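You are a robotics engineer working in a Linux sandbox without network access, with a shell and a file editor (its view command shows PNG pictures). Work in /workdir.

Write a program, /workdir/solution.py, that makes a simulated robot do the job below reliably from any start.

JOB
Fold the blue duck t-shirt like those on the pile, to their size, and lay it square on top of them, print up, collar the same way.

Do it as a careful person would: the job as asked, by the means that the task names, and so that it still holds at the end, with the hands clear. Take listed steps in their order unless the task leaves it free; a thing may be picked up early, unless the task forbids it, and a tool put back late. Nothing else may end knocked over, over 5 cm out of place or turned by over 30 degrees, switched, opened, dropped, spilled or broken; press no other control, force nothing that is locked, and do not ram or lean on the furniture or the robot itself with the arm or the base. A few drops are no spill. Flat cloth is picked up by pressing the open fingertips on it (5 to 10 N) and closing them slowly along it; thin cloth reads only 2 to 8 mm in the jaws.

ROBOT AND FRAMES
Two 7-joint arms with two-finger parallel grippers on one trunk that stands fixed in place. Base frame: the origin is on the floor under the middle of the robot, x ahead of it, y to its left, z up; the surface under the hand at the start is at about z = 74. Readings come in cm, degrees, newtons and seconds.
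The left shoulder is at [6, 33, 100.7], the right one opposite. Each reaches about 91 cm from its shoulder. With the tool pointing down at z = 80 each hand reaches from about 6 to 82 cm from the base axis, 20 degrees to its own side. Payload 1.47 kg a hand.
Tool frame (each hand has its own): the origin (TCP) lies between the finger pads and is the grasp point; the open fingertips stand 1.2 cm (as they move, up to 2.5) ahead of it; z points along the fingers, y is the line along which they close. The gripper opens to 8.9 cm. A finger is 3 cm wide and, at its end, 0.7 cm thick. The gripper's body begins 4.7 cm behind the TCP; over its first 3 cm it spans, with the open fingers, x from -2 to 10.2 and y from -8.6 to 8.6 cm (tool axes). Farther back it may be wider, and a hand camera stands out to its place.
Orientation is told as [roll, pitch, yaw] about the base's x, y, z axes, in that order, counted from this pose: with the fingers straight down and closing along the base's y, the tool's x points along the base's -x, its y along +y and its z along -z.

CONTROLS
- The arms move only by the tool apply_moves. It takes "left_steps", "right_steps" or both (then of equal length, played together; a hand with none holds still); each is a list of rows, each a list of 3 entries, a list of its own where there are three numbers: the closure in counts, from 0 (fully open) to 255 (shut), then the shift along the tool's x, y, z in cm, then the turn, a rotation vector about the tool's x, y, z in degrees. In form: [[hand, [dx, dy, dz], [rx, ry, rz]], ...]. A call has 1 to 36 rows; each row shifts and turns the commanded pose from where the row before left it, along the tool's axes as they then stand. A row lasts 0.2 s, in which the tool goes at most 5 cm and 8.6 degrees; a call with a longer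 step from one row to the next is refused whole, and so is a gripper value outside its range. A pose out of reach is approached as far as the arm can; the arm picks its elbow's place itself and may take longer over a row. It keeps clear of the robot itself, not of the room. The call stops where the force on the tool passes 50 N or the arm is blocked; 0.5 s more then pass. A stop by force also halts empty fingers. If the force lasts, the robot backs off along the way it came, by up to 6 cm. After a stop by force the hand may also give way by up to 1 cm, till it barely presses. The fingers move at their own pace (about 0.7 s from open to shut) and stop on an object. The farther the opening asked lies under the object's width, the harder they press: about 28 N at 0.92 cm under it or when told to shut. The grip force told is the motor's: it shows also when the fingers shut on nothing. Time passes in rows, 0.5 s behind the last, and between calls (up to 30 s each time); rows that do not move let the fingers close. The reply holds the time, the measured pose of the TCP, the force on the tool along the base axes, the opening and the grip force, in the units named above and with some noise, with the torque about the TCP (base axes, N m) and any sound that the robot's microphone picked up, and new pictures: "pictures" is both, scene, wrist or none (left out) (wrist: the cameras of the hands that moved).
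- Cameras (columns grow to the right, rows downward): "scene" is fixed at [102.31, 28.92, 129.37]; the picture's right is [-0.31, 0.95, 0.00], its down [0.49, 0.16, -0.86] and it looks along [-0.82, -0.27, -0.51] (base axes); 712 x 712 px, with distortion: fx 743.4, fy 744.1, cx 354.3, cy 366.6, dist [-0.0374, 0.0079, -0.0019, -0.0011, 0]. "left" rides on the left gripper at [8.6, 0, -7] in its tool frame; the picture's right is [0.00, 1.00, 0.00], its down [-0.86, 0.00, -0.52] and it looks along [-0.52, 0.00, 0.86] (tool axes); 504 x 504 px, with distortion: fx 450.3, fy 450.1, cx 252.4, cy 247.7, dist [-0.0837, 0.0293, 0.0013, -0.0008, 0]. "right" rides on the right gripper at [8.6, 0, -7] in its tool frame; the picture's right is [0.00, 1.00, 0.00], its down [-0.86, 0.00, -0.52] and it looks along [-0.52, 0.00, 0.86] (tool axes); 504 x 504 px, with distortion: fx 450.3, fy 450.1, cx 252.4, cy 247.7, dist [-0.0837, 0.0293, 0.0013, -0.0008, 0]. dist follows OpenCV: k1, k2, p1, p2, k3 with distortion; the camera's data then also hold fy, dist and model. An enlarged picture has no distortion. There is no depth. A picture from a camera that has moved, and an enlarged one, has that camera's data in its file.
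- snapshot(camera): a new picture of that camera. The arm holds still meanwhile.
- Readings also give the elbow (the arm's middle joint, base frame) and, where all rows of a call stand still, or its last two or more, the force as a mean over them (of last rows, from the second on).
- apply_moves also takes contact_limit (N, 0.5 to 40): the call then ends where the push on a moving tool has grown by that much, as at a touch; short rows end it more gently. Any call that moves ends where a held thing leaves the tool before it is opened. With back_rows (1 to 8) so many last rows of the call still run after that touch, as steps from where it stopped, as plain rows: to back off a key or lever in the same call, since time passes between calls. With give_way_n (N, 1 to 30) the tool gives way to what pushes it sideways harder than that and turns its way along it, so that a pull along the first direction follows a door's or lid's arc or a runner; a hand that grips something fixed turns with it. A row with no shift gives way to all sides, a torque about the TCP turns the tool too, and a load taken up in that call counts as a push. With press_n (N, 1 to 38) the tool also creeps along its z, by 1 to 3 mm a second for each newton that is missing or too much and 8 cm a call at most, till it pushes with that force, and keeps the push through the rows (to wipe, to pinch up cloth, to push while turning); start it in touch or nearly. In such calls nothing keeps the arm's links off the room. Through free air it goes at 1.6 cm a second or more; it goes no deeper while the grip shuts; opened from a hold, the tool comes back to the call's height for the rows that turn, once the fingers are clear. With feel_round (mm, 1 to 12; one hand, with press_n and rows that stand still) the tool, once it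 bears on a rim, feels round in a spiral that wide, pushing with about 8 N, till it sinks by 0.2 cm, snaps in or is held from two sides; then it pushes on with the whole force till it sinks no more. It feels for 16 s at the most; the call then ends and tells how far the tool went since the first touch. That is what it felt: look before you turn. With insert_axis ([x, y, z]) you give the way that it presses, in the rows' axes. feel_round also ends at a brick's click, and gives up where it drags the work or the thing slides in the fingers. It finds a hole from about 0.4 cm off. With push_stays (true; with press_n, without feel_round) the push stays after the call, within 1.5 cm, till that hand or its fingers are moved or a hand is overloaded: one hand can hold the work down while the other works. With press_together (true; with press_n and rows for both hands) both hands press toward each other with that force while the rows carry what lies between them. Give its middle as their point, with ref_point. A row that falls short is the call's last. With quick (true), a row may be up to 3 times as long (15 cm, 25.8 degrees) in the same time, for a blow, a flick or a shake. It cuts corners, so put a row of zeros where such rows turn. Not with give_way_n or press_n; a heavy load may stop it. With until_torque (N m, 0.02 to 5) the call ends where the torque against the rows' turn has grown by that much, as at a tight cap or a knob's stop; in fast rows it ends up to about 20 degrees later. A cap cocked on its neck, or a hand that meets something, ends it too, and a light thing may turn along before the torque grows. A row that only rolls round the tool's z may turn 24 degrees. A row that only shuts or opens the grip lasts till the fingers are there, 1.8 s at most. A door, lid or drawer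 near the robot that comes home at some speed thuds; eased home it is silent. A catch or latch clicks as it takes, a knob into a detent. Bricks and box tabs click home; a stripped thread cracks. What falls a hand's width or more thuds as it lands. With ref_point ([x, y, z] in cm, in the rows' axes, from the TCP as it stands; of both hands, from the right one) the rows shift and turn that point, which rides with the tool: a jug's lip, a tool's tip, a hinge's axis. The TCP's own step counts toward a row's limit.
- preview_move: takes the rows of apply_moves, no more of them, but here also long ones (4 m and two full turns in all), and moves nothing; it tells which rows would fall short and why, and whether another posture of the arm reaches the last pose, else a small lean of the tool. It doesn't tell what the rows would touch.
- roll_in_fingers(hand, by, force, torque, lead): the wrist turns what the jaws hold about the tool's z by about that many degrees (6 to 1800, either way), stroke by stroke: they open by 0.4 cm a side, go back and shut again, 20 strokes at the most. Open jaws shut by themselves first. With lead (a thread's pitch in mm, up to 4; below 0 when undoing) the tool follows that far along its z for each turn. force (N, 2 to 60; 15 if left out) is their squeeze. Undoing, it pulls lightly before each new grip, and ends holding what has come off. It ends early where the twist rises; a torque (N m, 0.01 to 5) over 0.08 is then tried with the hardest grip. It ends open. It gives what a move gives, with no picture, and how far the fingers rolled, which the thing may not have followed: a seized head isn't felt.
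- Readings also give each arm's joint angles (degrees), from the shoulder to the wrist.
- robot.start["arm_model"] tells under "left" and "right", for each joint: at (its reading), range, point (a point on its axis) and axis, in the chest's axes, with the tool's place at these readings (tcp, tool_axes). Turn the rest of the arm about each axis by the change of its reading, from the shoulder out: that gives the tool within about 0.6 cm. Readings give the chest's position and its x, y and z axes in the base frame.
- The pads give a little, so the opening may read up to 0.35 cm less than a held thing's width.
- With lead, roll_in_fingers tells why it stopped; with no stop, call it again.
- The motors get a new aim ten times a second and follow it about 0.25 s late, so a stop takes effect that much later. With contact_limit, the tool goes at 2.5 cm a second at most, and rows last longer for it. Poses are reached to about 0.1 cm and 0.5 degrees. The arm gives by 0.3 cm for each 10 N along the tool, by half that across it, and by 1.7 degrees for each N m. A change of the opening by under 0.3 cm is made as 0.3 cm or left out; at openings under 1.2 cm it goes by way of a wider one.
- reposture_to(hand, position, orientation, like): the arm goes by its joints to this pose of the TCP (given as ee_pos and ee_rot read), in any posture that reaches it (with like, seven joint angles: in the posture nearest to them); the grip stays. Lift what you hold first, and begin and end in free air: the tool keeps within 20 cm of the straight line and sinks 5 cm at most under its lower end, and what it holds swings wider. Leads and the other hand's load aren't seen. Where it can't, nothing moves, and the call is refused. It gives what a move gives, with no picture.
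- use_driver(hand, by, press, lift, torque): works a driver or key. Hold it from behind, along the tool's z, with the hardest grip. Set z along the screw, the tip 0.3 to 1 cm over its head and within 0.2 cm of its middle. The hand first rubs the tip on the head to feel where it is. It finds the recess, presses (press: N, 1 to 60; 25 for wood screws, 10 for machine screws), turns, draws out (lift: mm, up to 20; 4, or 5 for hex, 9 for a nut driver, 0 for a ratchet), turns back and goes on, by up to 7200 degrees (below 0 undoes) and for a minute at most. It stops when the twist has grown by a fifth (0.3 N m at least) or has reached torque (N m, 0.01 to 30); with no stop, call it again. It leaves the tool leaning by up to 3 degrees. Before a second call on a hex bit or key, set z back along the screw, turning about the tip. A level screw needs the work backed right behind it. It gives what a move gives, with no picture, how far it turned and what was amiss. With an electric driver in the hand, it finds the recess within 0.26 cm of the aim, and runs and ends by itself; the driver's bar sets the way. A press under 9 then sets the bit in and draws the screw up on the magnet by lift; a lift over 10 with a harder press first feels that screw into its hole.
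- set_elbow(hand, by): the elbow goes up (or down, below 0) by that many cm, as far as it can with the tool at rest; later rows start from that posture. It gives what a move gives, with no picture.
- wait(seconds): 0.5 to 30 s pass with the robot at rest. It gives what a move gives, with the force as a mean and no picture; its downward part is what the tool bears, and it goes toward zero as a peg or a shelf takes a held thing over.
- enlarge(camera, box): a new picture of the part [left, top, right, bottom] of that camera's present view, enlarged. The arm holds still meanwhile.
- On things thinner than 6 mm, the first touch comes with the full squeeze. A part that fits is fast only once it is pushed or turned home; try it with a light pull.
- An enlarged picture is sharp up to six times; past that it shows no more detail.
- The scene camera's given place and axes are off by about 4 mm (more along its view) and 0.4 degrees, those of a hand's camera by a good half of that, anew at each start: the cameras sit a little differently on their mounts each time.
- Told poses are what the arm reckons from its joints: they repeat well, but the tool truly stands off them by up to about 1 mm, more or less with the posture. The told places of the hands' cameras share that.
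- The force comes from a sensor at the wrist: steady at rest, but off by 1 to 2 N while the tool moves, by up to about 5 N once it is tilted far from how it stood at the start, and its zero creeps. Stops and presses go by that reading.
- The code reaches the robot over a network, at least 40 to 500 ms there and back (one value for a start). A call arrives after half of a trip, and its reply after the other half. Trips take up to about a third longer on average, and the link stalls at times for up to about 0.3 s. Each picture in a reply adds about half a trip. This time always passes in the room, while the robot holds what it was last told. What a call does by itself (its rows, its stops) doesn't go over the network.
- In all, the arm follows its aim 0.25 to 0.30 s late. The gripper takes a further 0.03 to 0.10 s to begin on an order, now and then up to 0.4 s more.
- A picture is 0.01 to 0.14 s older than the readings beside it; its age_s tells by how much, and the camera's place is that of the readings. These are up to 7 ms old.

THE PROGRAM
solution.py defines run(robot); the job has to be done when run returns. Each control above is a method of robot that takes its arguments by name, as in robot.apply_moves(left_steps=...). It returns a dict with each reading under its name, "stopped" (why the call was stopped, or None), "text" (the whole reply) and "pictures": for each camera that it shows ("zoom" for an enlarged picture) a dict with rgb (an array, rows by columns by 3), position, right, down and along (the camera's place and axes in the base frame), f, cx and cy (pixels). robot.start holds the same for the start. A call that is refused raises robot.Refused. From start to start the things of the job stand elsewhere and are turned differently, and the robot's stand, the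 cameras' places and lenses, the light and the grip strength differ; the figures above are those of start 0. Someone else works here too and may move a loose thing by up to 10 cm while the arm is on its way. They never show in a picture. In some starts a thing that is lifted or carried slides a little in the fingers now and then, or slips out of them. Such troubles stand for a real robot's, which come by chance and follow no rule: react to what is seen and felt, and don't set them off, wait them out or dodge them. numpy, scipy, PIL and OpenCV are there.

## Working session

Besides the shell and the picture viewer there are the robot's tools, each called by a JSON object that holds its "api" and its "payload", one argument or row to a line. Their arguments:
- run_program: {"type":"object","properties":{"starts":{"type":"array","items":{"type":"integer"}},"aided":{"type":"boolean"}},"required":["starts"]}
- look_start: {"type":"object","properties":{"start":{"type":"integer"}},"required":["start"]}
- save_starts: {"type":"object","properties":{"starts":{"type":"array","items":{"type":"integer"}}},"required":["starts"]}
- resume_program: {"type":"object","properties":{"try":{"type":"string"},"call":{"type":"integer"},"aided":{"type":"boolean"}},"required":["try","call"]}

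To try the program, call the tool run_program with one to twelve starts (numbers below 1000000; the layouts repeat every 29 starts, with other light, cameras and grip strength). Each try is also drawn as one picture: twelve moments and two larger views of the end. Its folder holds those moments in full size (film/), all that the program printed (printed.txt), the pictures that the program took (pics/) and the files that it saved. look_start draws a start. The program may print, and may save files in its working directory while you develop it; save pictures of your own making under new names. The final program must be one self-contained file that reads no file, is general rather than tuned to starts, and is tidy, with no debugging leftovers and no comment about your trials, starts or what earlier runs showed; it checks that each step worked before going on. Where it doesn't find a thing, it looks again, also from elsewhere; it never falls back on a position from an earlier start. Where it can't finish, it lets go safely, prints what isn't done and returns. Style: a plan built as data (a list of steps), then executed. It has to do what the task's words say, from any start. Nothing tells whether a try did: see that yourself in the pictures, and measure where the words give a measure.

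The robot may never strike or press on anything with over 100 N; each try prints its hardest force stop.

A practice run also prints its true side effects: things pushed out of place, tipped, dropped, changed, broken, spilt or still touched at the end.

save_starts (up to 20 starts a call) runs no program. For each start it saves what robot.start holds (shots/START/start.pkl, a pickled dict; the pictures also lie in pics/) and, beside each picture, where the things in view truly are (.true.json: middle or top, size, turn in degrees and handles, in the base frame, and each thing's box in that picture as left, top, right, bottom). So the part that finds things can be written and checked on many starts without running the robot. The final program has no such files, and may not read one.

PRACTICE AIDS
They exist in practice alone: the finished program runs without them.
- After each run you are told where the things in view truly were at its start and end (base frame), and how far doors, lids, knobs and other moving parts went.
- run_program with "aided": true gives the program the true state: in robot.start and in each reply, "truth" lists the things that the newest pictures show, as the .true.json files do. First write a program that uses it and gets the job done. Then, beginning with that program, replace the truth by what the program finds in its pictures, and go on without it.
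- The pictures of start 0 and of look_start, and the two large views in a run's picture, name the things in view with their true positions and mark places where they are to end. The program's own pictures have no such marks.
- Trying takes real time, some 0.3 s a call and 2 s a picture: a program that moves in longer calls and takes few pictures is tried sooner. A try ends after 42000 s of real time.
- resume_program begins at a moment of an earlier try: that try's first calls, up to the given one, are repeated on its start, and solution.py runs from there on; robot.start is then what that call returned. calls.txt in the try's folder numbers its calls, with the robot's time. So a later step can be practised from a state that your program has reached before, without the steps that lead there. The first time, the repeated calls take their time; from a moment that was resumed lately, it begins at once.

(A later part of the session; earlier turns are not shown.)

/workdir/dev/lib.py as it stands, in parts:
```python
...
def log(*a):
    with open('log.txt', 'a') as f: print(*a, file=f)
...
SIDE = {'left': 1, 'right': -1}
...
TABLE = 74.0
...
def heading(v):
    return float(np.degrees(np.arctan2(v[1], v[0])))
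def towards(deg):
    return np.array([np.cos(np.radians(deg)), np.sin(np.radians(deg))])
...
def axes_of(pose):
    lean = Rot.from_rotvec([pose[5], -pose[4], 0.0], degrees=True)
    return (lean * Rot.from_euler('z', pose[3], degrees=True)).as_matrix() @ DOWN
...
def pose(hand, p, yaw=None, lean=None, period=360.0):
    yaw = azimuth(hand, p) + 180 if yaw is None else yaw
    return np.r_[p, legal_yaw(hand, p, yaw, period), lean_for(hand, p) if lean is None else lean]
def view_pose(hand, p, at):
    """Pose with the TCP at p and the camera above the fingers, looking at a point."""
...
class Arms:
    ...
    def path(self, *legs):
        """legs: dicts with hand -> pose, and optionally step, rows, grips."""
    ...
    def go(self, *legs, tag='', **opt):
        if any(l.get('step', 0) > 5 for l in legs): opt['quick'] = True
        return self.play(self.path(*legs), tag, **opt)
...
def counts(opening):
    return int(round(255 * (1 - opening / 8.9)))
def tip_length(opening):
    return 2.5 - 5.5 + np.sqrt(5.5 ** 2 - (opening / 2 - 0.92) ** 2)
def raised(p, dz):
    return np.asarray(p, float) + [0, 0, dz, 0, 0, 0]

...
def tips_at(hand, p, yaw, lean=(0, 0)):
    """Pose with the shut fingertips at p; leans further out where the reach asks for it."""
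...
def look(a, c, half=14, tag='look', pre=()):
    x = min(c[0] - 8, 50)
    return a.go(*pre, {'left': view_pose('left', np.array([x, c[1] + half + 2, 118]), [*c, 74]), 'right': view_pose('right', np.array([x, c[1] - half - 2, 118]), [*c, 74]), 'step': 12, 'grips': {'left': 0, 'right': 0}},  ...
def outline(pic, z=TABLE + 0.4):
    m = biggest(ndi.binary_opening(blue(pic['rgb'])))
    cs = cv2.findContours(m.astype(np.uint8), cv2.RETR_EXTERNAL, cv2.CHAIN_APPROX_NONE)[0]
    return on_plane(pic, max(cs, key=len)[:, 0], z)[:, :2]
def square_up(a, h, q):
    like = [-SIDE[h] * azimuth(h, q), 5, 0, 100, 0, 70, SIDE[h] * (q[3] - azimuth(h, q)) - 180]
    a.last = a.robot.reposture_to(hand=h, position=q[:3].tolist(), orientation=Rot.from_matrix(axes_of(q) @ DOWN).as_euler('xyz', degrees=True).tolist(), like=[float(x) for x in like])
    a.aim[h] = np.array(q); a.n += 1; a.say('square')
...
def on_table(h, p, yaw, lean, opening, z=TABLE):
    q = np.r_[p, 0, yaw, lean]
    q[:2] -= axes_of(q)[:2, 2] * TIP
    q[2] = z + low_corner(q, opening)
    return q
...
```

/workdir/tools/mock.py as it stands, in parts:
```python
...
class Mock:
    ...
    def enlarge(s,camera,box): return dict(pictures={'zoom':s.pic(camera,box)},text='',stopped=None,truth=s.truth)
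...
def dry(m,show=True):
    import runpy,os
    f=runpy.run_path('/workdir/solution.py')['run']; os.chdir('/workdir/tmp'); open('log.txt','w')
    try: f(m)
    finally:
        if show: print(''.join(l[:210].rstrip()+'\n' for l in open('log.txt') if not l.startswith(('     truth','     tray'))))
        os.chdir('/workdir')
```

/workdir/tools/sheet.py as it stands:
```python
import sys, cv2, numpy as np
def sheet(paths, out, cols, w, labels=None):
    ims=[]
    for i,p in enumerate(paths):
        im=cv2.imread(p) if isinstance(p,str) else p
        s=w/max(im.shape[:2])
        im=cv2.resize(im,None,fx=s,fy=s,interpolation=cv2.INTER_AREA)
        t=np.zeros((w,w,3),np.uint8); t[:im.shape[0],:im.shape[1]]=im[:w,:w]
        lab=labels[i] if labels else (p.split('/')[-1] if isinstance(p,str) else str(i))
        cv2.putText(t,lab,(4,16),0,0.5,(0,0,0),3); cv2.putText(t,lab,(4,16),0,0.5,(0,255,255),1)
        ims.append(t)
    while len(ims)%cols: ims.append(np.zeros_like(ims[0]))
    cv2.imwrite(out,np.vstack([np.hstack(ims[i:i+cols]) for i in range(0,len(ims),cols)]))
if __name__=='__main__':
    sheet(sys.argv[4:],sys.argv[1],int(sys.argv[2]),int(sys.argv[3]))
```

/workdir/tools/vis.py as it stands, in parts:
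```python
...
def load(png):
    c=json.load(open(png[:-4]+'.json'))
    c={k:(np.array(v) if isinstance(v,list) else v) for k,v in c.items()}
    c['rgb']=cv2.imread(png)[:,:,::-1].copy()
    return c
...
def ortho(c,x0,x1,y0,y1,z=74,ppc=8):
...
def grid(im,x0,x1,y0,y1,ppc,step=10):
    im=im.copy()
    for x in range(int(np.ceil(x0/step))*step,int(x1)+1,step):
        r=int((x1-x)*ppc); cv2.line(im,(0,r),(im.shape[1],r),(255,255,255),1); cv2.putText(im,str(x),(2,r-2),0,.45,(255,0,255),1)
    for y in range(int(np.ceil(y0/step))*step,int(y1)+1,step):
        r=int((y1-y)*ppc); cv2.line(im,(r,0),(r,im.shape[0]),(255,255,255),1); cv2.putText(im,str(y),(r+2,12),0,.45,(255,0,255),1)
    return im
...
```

View /workdir/runs/013_start1/film.png

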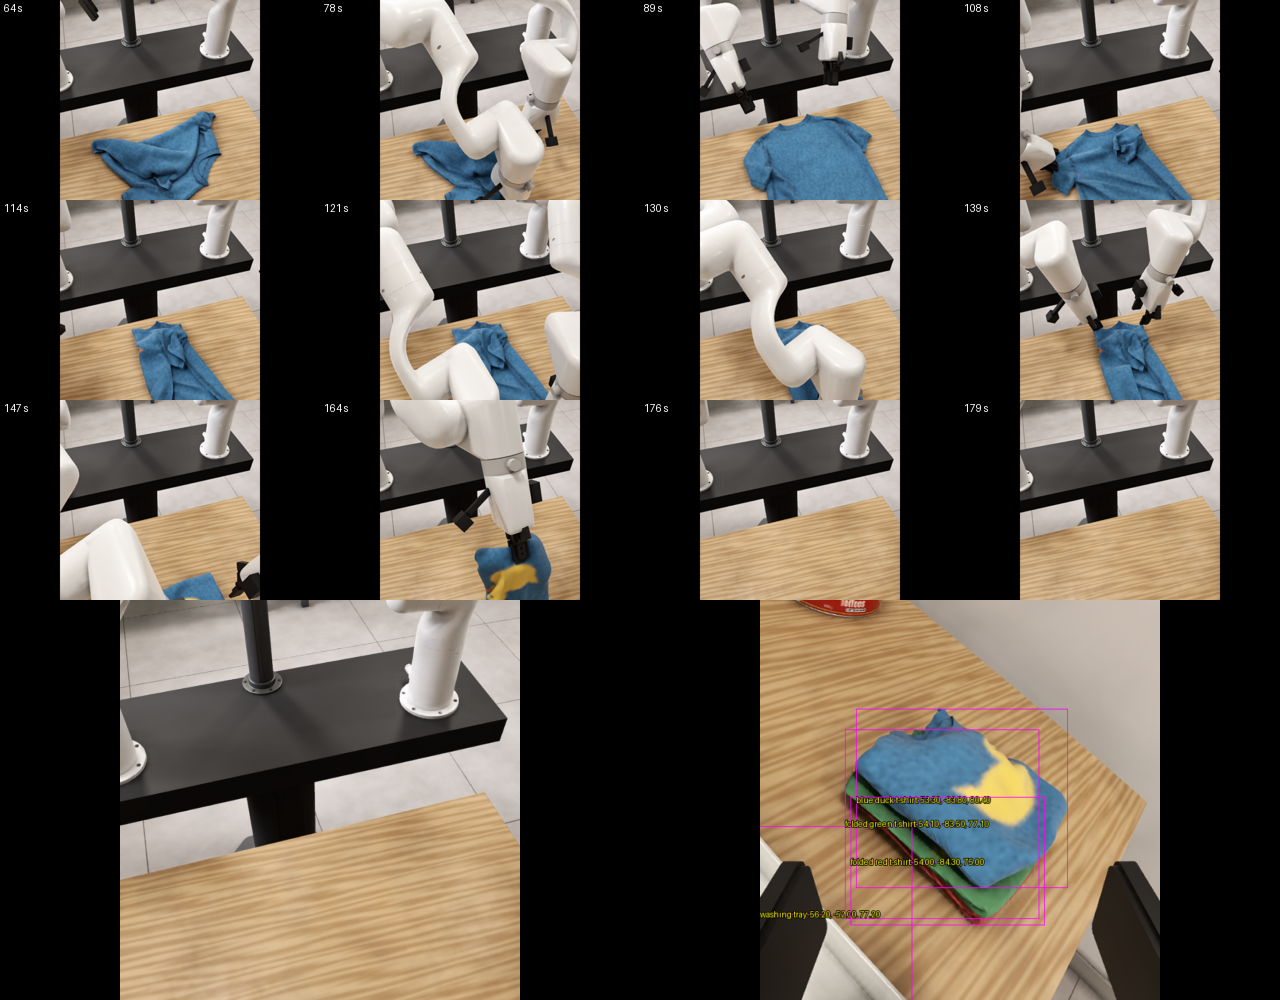

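```bash
cd /workdir && python3 - <<'EOF'
import sys; sys.path.insert(0,'tools')
import vis, cv2, numpy as np
ims=[]
for f,z in [('046_left',75),('056_zoom',75),('063_zoom',77)]:
    c=vis.load(f'runs/013_start1/pics/{f}.png')
    im,ok,uv=vis.ortho(c,31,83,-18,16,z,13)
    ims.append(vis.grid(im,31,83,-18,16,13))
cv2.imwrite('tmp/a.png',np.hstack(ims)[:,:,::-1])
EOF
P=runs/013_start1/pics; python3 tools/sheet.py tmp/b.png 4 360 $P/041_left.png $P/041_right.png $P/059_left.png $P/059_right.png $P/067_left.png $P/068_left.png $P/069_left.png $P/071_right.png
```

```text
(no output)
```

View /workdir/tmp/a.png

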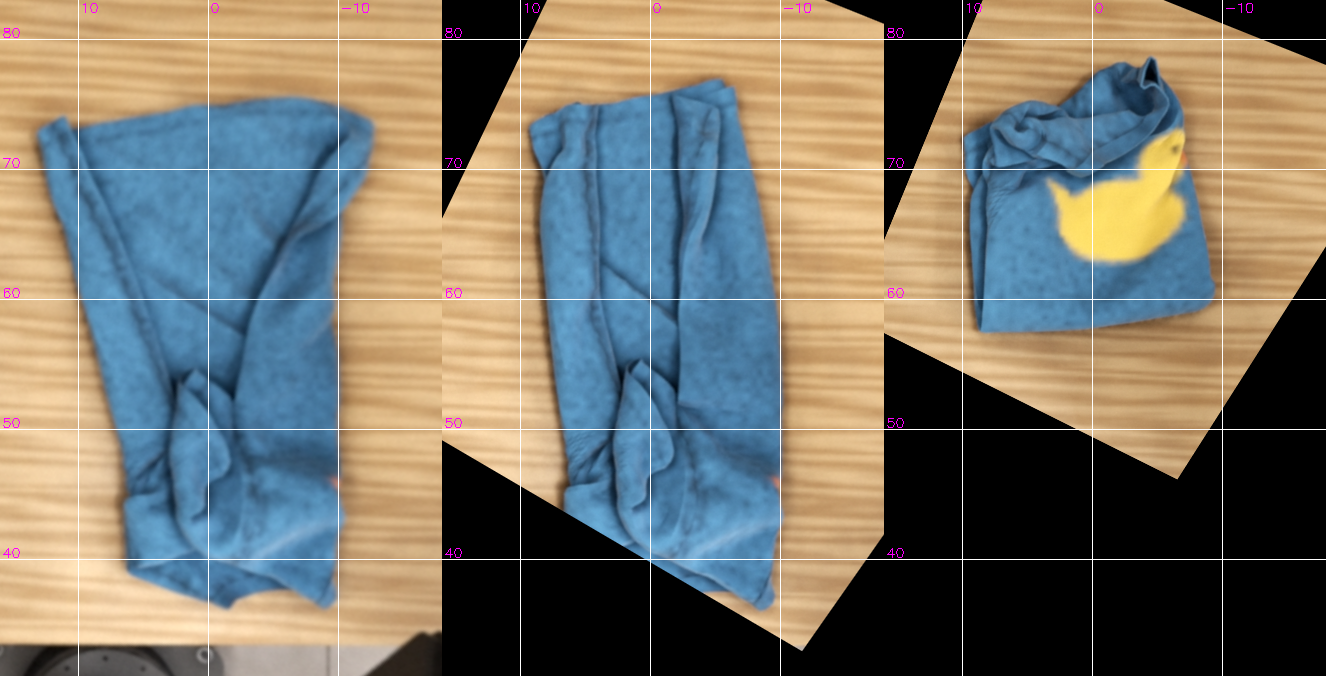

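View /workdir/tmp/b.png

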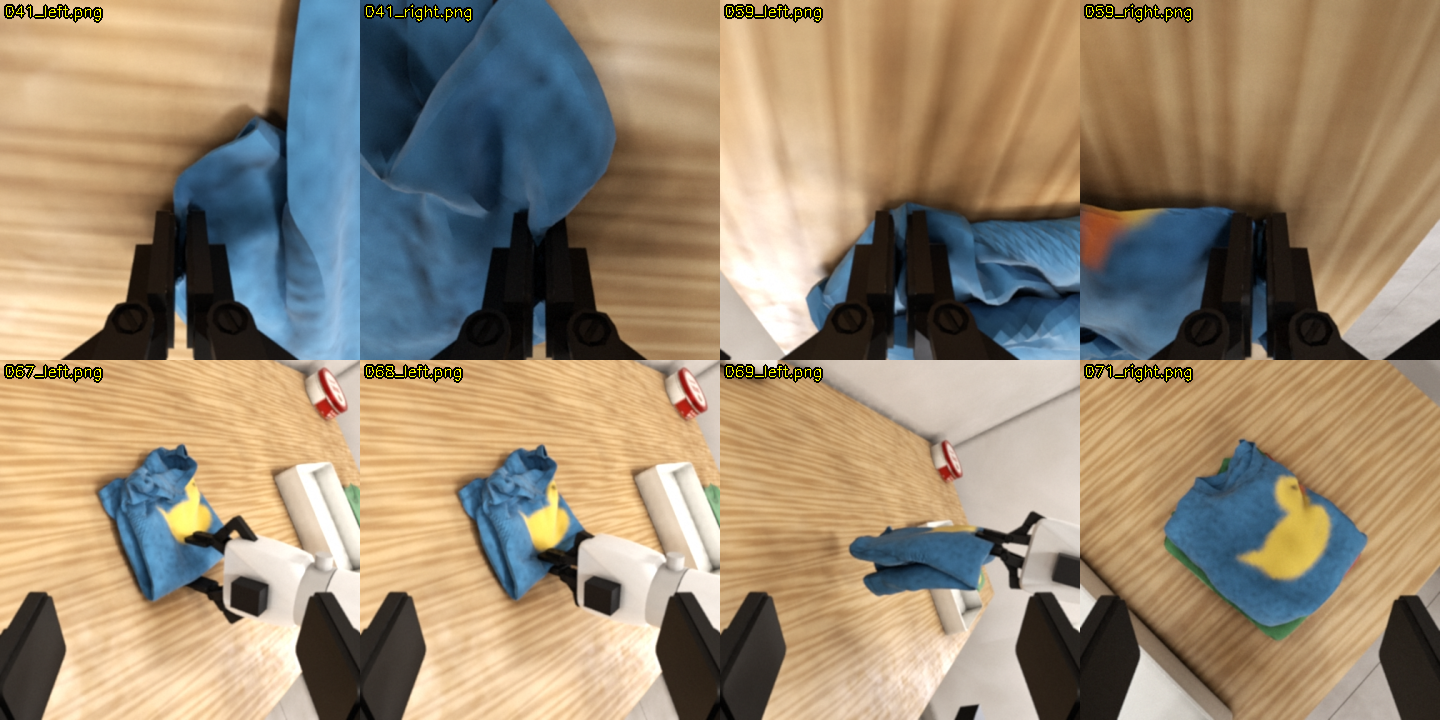

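```bash
cd /workdir && cat >> dev/lib.py <<'EOF'
def ridge_pinch(a, spots, o=5.0, z=0.05, tag='ridge'):
    """spots: hand -> (point, yaw, lean)."""
    at = lambda t: {h: on_table(h, p, yaw, lean, o * (1 - t), TABLE + z) + [0, 0, 0.11 * (round(t * 5) % 2), 0, 0, 0] for h, (p, yaw, lean) in spots.items()}
    g = at(0)
    a.go({**{h: raised(q, 7) for h, q in g.items()}, 'step': 12, 'grips': {h: counts(o) for h in g}}, tag='over')
    a.go({**{h: raised(q, 1.0) for h, q in g.items()}, 'step': 4}, {**g, 'rows': 2},
         *[{**at(t), 'grips': {h: counts(o * (1 - t)) for h in g}} for t in (0.2, 0.4, 0.6, 0.8, 1)], tag=tag, pictures='wrist')
def sweep(end, d, o=3.0):
    mv = lambda s, z: {h: q + np.r_[d * s, z, 0, 0, 0] for h, q in end.items()}
    return [{**mv(0.3, 0.1), 'grips': {h: counts(o) for h in end}}, mv(1.2, 0.3), {**mv(4.5, 0.3), 'rows': 2}, {**mv(5.5, 8), 'rows': 2}]
EOF
cat > dev/e6.py <<'EOF'
def run(robot):
    a = Arms(robot)
    O = np.zeros(2)
    P = {'left': np.array([37.6, 6.7]), 'right': np.array([74.1, 9.2])}
    psi0 = heading(P['left'] - P['right']) % 360
    span = np.linalg.norm(P['left'] - P['right']) + 0.5
    off = {'left': 0, 'right': -180}
    square_up(a, 'right', pose('right', [58, -8, 98], psi0 - 200))
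    square_up(a, 'left', pose('left', [44, 20, 98], psi0))
    ridge_pinch(a, {'left': (P['left'], psi0, O), 'right': (P['right'], psi0 - 180, -towards(psi0) * 30)})
    def pair(c, psi, s, z, lean=O, apart=0):
        return {h: tips_at(h, [*(c + towards(psi) * SIDE[h] * s / 2), TABLE + z], psi + off[h], lean - towards(psi) * SIDE[h] * apart) for h in SIDE}
    c0 = (P['left'] + P['right']) / 2
    psi = 35; d = towards(psi - 90)
    C = np.array([57.0, -4.0])
    turn = C + d * (6.75 - 21.3)
    legs = [{h: raised(a.aim[h], 14) for h in SIDE}, pair(c0 - [0, 4], psi0 - 25, span, 30)]
    legs += [{**pair(turn + d * 20, p, span, 35), 'step': 8} for p in (125, 95, 65, psi)]
    a.go(*legs, {'rows': 1}, tag='hang', pictures='both')
    end = pair(turn + d * 21.3, psi, span, 1.3, -d * 20)
    a.go(pair(turn, psi, span, 15), pair(turn + d * 7, psi, span, 15), pair(turn + d * 19, psi, span, 4, -d * 16), {**end, 'rows': 2}, *sweep(end, d), tag='fold')
    r = look(a, C, half=12)
    robot.enlarge(camera='left', box=[80, 60, 420, 400])
    Q = outline(r['pictures']['left'], TABLE + 1)
    V = towards(psi); U = towards(psi + 90)
    s, u = (Q - C) @ V, (Q - C) @ U
    log('strip', s.min(), s.max(), [(k, u[np.abs(s - k) < 1].min().round(1), u[np.abs(s - k) < 1].max().round(1)) for k in range(-16, 18, 4)])
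    m = s.max() - 21.8
    lo, hi = u[np.abs(s - m) < 2].min(), u[np.abs(s - m) < 2].max()
    if hi - lo > 24: return
    c = C + V * m + U * (lo + hi) / 2; span = hi - lo - 4.4
    off = {'left': 180, 'right': -360}
    ridge_pinch(a, {h: (c + U * SIDE[h] * span / 2, psi + 90 + off[h], -U * SIDE[h] * 16) for h in SIDE}, o=6, z=0.15, tag='middle')
    p2 = 25; V = towards(p2)
    E = np.array([52.0, -8.0])
    end = pair(E, p2 + 90, span, 1.6, V * 15, 16)
    a.go(pair(c, psi + 90, span, 10, O, 16), pair(E + V * 19, p2 + 90, span, 21, O, 16), pair(E + V * 3, p2 + 90, span, 4, V * 12, 16), {**end, 'rows': 2}, *sweep(end, -V), tag='half')
    r = look(a, E + V * 8, half=12)
    robot.enlarge(camera='left', box=[130, 110, 370, 350])
    Q = outline(r['pictures']['right'], TABLE + 1.2); U = towards(p2 + 90)
    s, u = (Q - E) @ V, (Q - E) @ U
    mid = (np.percentile(u, 3) + np.percentile(u, 97)) / 2; e = s[np.abs(u - mid) < 2].min()
    log('packet', e, s.max(), u.min(), u.max())
    h, y, th = 'right', p2 - 270, 25
    def scoop(s, o, z=0.05):
        q = on_table(h, O, y, V * th, o, TABLE + z); R = axes_of(q)
        q[:2] = E + V * s + U * mid - R[:2, 2] * tip_length(o) + V * (o / 2) * np.cos(np.radians(th))
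        return q
    a.go({h: raised(scoop(e - 1.5, 5.5), 8), 'step': 12, 'grips': {h: counts(5.5)}, 'left': pose('left', [45, 35, 110])}, tag='to scoop')
    a.go({h: raised(scoop(e - 1.2, 5.5), 1)}, {h: scoop(e - 0.7, 5.5), 'rows': 2}, *[{h: scoop(e - 0.7 + 3.5 * t, 5.5 * (1 - t)), 'grips': {h: counts(5.5 * (1 - t))}} for t in (0.25, 0.5, 0.75, 1)], tag='shut', pictures='wrist')
    xf, py, pz = 64.4, -83.5, 78.3
    X = np.array([1.0, 0])
    P = lambda x, z, t: tips_at(h, [x, py, z], -270, X * t)
    a.go({h: tips_at(h, [*(E + V * 8), 101], y, V * 25)}, {h: tips_at(h, [58, -45, 105], -270, X * 25)}, {h: P(xf - 4, 102, 30)}, {h: P(xf - 4, pz + 18, 30)}, {h: P(xf - 9, pz + 10, 34), 'step': 3}, {h: P(xf - 18.5, pz + 1.0, 38), 'step': 2.5}, tag='lay')
    a.go(*sweep({h: a.aim[h]}, -X), {h: view_pose(h, np.array([48, -78, 112]), [54, py, 80]), 'grips': {h: 0}, 'step': 8}, tag='off', pictures='wrist')
EOF
cat dev/lib.py dev/e6.py > solution.py; cat > tmp/d6.py <<'EOF'
import sys; sys.path.insert(0,'/workdir/tools')
import mock, numpy as np, cv2
B=mock.B; P=mock.PPC
def tex(c,psi,l,w):
    V=np.array([np.cos(np.radians(psi)),np.sin(np.radians(psi))]);U=np.array([-V[1],V[0]])
    pts=[c+V*a*l/2+U*b*w/2 for a,b in((1,1),(1,-1),(-1,-1),(-1,1))]
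    t=np.zeros(((B[1]-B[0])*P,(B[3]-B[2])*P,3),np.uint8); t[:]=(200,160,100)
    cv2.fillPoly(t,[np.array([[(B[3]-y)*P,(B[1]-x)*P] for x,y in pts],np.int32)],(50,110,160)); return t
T=[tex(np.array([57,-4]),35,42,17.5),tex(np.array([59,-5]),25,21,17.5)]
m=mock.Mock(1,tex=T[0],q={'left':[20,-20,0,130,0,50,-60],'right':[20,-20,0,130,0,50,60]})
raw=m.apply_moves; n=[0]
def am(**k):
    n[0]+=1; m.tex=T[0 if n[0]<9 else 1]; return raw(**k)
m.apply_moves=am
mock.dry(m)
EOF
python3 tmp/d6.py | sed 's/F\[0.0 0.0 0.0\] //g'
```

```text
#1 square t=2.5 real=0  L [48.6 17.5 105.0] o=8.9 j[ 20 -20   0 130   0  50 -60] R [58.0 -8.0 98.0] o=8.9 j[  26   20    0   88    0   71 -138]
#2 square t=5.0 real=0  L [44.0 20.0 98.0] o=8.9 j[ 19 -13   0 129   0  64  23] R [58.0 -8.0 98.0] o=8.9 j[  26   20    0   88    0   71 -138]
#3 over t=6.5 real=0  L [37.6 6.7 83.3] o=4.99 j[ 28   2  12 140   0  39  44] R [72.9 9.1 83.6] o=4.99 j[  38   59   -5   60  -19   38 -135]
     WARN arms close 4.0 row 2 wrist/fore
#4 ridge t=9.2 real=0  L [37.6 6.7 76.6] o=0.4 j[ 28  12  11 141  -5  27  47] R [72.9 9.1 76.8] o=0.4 j[  38   66   -6   58  -20   32 -133]
#5 hang t=13.7 real=0  L [74.1 2.7 111.1] o=0.4 j[  17   33   11   60   -8   55 -118] R [44.9 -19.1 111.5] o=0.4 j[ 26 -12  -5 105  -1  87 -14]
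     WARN arms close 3.9 row 2 wrist/fore
#6 fold t=18.6 real=0  L [78.3 -3.5 85.6] o=3.0 j[  33   73  -12   27    0   63 -114] R [49.3 -25.4 85.6] o=3.0 j[ 14  11 -12 122  22  60 -46]
     WARN left SHORT 1.9 row 19 at [78. -3. 86.]
#7 look t=20.9 real=1  L [49.0 10.0 118.0] o=8.9 j[ 44 -28 -16 128   5  36  -4] R [49.0 -18.0 118.0] o=8.9 j[ 15 -32  -1 130  22  43 -16]
strip -20.723082413452342 20.81070819151533 [(-16, np.float64(-8.4), np.float64(8.8)), (-12, np.float64(-8.4), np.float64(8.8)), (-8, np.float64(-8.4), np.float64(8.8)), (-4, np.float64(-8.4), np.float64(8.8)),
#8 over t=23.6 real=1  L [52.0 1.4 83.5] o=6.0 j[ 36  19  -3 121  15  26 146] R [60.1 -10.2 83.5] o=6.0 j[15 34  3 92 16 60 64]
#9 middle t=26.3 real=1  L [52.0 1.4 76.9] o=0.4 j[ 34  27   0 122  19  17 142] R [60.1 -10.2 76.9] o=0.4 j[15 40  4 93 16 52 62]
#10 half t=31.0 real=1  L [43.5 -4.2 85.9] o=3.0 j[ 77  11 -31 132 -11  18 173] R [49.4 -17.0 85.9] o=3.0 j[  5   2  10 138  35  32  52]
     WARN left joint 7 at 173 row 18
#11 look t=33.5 real=1  L [50.0 9.4 118.0] o=8.9 j[ 88 -42 -47 125 -40  42  28] R [50.0 -18.6 118.0] o=8.9 j[ 13 -32   0 130  24  41 -18]
packet -2.926240491668913 17.770003212629817 -9.015098884987271 8.171131457839504
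#12 to scoop t=35.4 real=1  L [45.0 35.0 110.0] o=8.9 j[ 74 -37 -54 110 -29  93  28] R [49.6 -9.6 85.5] o=5.51 j[-15   6  41 143 -25   9 113]
     WARN fast joint 53 row 4
#13 shut t=37.9 real=1  L [45.0 35.0 110.0] o=8.9 j[ 74 -37 -54 110 -29  93  28] R [51.1 -8.9 76.5] o=0.4 j[ 13  24   6 132 -72   0 155]
#14 lay t=46.0 real=1  L [45.0 35.0 110.0] o=8.9 j[ 74 -37 -54 110 -29  93  28] R [44.4 -83.5 81.2] o=0.4 j[-81  37  25 105  41  29  -7]
#15 off t=48.9 real=1  L [45.0 35.0 110.0] o=8.9 j[ 74 -37 -54 110 -29  93  28] R [48.0 -78.0 112.0] o=8.9 j[-76   0  28 109   2  33  -2]
```

```bash
cd /workdir && sed -i 's/C = np.array(\[57.0, -4.0\])/C = np.array([56.3, 1.5])/; s/p2 = 25;/p2 = 30;/; s/E = np.array(\[52.0, -8.0\])/E = np.array([57.0, -2.0])/; s/p2 - 270, 25/p2 - 270, 18/' dev/e6.py && sed -i 's/\[57,-4\]/[56.3,1.5]/; s/\[59,-5\]),25/[64,2]),30/' tmp/d6.py && cat dev/lib.py dev/e6.py > solution.py; python3 tmp/d6.py | sed 's/F\[0.0 0.0 0.0\] //g' | cut -c1-170 | tail -16
```

```text
#6 fold t=18.6 real=1  L [77.9 1.8 85.7] o=3.0 j[  30   72  -13   26    0   72 -118] R [48.6 -19.9 85.6] o=3.0 j[ 18  11  -9 123  23  58 -41]
     WARN left SHORT 2.3 row 19 at [78.  2. 86.]
#7 look t=20.9 real=1  L [48.3 15.5 118.0] o=8.9 j[ 38 -34 -16 131   5  39  -4] R [48.3 -12.5 118.0] o=8.9 j[ 20 -30   1 129  22  40 -16]
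strip -20.758384003010228 20.855316703759826 [(-16, np.float64(-8.4), np.float64(8.8)), (-12, np.float64(-8.4), np.float64(8.8)), (-8, np.float64(-8.4), np.float64(8.8)),
#8 over t=23.4 real=1  L [51.3 7.0 83.5] o=6.0 j[ 25  14   4 129  15  24 140] R [59.5 -4.7 83.5] o=6.0 j[19 37  4 88 15 60 70]
#9 middle t=26.1 real=1  L [51.3 7.0 76.9] o=0.4 j[ 24  23   6 129  19  14 136] R [59.5 -4.7 76.9] o=0.4 j[20 43  4 90 16 52 68]
#10 half t=31.0 real=1  L [48.1 1.1 85.9] o=3.0 j[ 64  11 -26 132 -12  18 170] R [55.2 -11.2 85.9] o=3.0 j[  9  15  10 122  28  35  57]
     WARN left joint 7 at 170 row 19
#11 look t=33.5 real=1  L [50.0 16.0 118.0] o=8.9 j[ 74 -48 -42 132 -44  39  31] R [50.0 -12.0 118.0] o=8.9 j[ 15 -30   7 132  26  30 -20]
packet -2.5589225885961397 18.0972615694272 -8.788987361156137 8.494940433747084
#12 to scoop t=35.4 real=1  L [45.0 35.0 110.0] o=8.9 j[ 70 -35 -53 111 -27  92  25] R [55.2 -3.2 85.2] o=5.51 j[  4  21  28 119 -22  25 107]
#13 shut t=37.9 real=1  L [45.0 35.0 110.0] o=8.9 j[ 70 -35 -53 111 -27  92  25] R [56.6 -2.4 76.6] o=0.4 j[ 12  34  18 115 -31  16 114]
#14 lay t=46.0 real=1  L [45.0 35.0 110.0] o=8.9 j[ 70 -35 -53 111 -27  92  25] R [46.0 -83.5 82.8] o=0.4 j[-64  34   7 101  52  36 -10]
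#15 lay t=47.1 real=1  L [45.0 35.0 110.0] o=8.9 j[ 70 -35 -53 111 -27  92  25] R [44.4 -83.5 81.2] o=0.4 j[-66  35   8 103  55  35 -15]
#16 off t=50.0 real=1  L [45.0 35.0 110.0] o=8.9 j[ 70 -35 -53 111 -27  92  25] R [48.0 -78.0 112.0] o=8.9 j[-55   0   8 109   2  33  -2]
```

{"api": "resume_program", "payload": {
  "try": "009_start1",
  "call": 22,
  "aided": true
}}

```text
start 1: the program ran to its end; ended at 152 s after 18 calls; force stops 0; side effects: none; picture: runs/014_start1/film.png
truly, at the start (base frame, cm): blue duck t-shirt middle [56.1, -3.5, 77.5], its own corners (two of the hem, then the upper outer ends) [[60.1, -5.2, 74.6], [54.3, -5.8, 74.5], [48.8, -9.0, 74.5], [59.7, 1.4, 74.5]], the middle of its top edge [50.2, -3.7, 76.6], 20% lying open; washing tray middle [56.3, -4.6, 77.2], turned -73.0 degrees
truly, at the end (base frame, cm): blue duck t-shirt middle [54.1, -83.1, 80.2], its own corners (two of the hem, then the upper outer ends) [[60.5, -88.0, 78.8], [58.8, -83.5, 78.3], [58.0, -77.1, 78.3], [55.3, -80.5, 81.9]], the middle of its top edge [61.8, -84.8, 78.9], 25% lying open; folded green t-shirt middle [54.1, -83.5, 77.1], turned -89.0 degrees; folded red t-shirt middle [54.0, -84.3, 75.0], turned -91.0 degrees
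```

```bash
cd /workdir && grep -v "tray" runs/014_start1/log.txt | sed 's/np.float64//g; s/ j\[[^]]*\]//g' | cut -c1-230; ls runs/014_start1/pics | grep png | tr '\n' ' '
```

```text
#1 square t=93.8 real=454  L [34.3 10.1 91.0] F[-0.3 0.2 -0.4] o=2.56 R [58.0 -8.1 98.0] F[0.3 0.0 0.3] o=2.56
#2 square t=97.7 real=462  L [44.0 20.0 98.0] F[0.2 0.4 0.0] o=2.56 R [58.0 -8.0 98.0] F[0.0 -0.1 0.2] o=2.56
#3 over t=99.1 real=465  L [37.6 6.7 83.3] F[-0.2 -0.2 0.2] o=4.96 R [73.0 9.1 84.1] F[0.8 0.1 2.4] o=4.96
#4 ridge t=103.2 real=528  L [37.7 6.6 76.8] F[-0.3 -0.6 4.0] o=0.4 R [73.0 9.2 77.1] F[-0.8 -0.7 3.6] o=0.4
     truth [[76.5, 11.8, 74.2], [76.0, -11.5, 74.2], [48.0, -18.1, 74.1], [45.7, 17.8, 74.6]] [36.0, 0.0, 74.2] 0.82 76.9
#5 hang t=108.0 real=633  L [73.6 8.1 111.2] F[-0.2 0.0 -0.5] o=0.4 R [44.2 -13.6 111.4] F[0.5 0.0 -0.2] o=0.36
     truth [[42.7, -12.6, 105.9], [43.5, -14.7, 86.8], [66.6, 6.4, 78.4], [70.6, 1.8, 95.7]] [76.3, 9.6, 102.3] 0.16 111.2
#6 fold t=113.1 real=750  L [76.8 3.2 77.9] F[0.4 0.6 -0.4] o=3.0 R [48.0 -19.1 77.9] F[-0.2 0.0 -0.2] o=2.96
     left hand out of reach, approached as far as the arm can: row 18 (row 18: the arm is stretched; short by 0.7 cm and 0.0 degrees)
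#7 look t=116.8 real=779  L [48.3 15.5 118.0] F[-0.4 0.1 -0.3] o=8.84 R [48.3 -12.5 118.0] F[0.4 -1.1 0.0] o=8.88
     truth [[41.8, -13.3, 75.1], [35.6, -3.2, 74.1], [66.2, 5.3, 74.1], [63.6, 12.6, 75.7]] [74.6, 11.9, 74.2] 0.55 76.4
strip -20.96138975230812 22.37735433121171 [(-16, (-8.3), (11.8)), (-12, (-8.1), (11.6)), (-8, (-8.2), (11.3)), (-4, (-8.1), (11.0)), (0, (-8.4), (10.8)), (4, (-8.7), (10.4)), (8, (-9.1), (9.9)), (12, (-9.3), (9.4)), (16, (-9.2), 
#8 over t=120.9 real=791  L [51.4 9.5 83.4] F[0.2 0.0 0.2] o=6.04 R [60.8 -4.0 83.5] F[0.2 -0.1 -0.1] o=6.0
#9 middle t=125.2 real=883  L [51.6 9.5 77.2] F[0.7 -0.4 5.0] o=0.64 R [60.9 -4.0 77.1] F[0.1 0.3 2.7] o=0.64
     truth [[44.0, -12.1, 75.0], [37.7, -1.6, 74.1], [64.9, 4.1, 74.1], [62.1, 11.3, 75.7]] [73.0, 10.1, 74.2] 0.49 77.7
#10 half t=131.2 real=1000  L [47.6 2.1 85.8] F[-0.2 0.2 0.2] o=3.04 R [55.8 -12.1 85.9] F[0.1 -0.5 0.1] o=3.04
#11 look t=133.7 real=1008  L [50.0 16.0 118.0] F[-0.1 0.5 -0.1] o=8.88 R [50.0 -11.9 118.1] F[0.0 -1.1 0.3] o=8.88
     truth [[76.3, -1.2, 74.2], [68.1, 12.6, 75.1], [68.2, 5.9, 75.2], [66.8, 5.1, 75.7]] [74.6, 3.1, 74.8] 0.31 77.5
packet -3.358980716673109 19.668049266280434 -12.583995640821154 9.978110684407488
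#12 to scoop t=136.4 real=1015  L [45.0 35.0 110.1] F[0.5 -0.1 0.5] o=8.88 R [55.2 -4.6 85.2] F[0.8 -0.4 0.7] o=5.48
#13 shut t=138.8 real=1044  L [45.0 35.0 110.1] F[0.1 0.2 0.3] o=8.88 R [56.6 -3.8 76.8] F[-0.9 -0.3 4.7] o=0.64
     truth [[76.3, -1.2, 74.3], [68.1, 12.6, 75.1], [68.0, 5.9, 75.3], [66.6, 5.0, 75.7]] [74.3, 3.2, 74.6] 0.3 77.7
#14 lay t=147.2 real=1227  L [45.1 35.0 110.1] F[0.0 0.3 0.0] o=8.88 R [45.9 -83.5 82.8] F[0.8 -0.6 0.7] o=0.48
#15 lay t=148.3 real=1258  L [45.1 35.0 110.1] F[-0.1 0.3 0.1] o=8.88 R [44.4 -83.5 81.3] F[1.2 -1.0 1.8] o=0.48
#16 off t=152.0 real=1303  L [45.1 35.0 110.1] F[0.2 -0.1 0.0] o=8.88 R [47.8 -78.1 111.9] F[1.1 -0.4 0.2] o=8.88
     truth [[60.5, -88.0, 78.8], [58.8, -83.5, 78.3], [58.0, -77.1, 78.3], [55.3, -80.5, 81.9]] [61.8, -84.8, 78.9] 0.25 84.0
041_left.png 041_right.png 043_left.png 043_right.png 043_scene.png 045_left.png 045_right.png 047_zoom.png 049_left.png 049_right.png 052_left.png 052_right.png 054_zoom.png 056_right.png 060_right.png 
```

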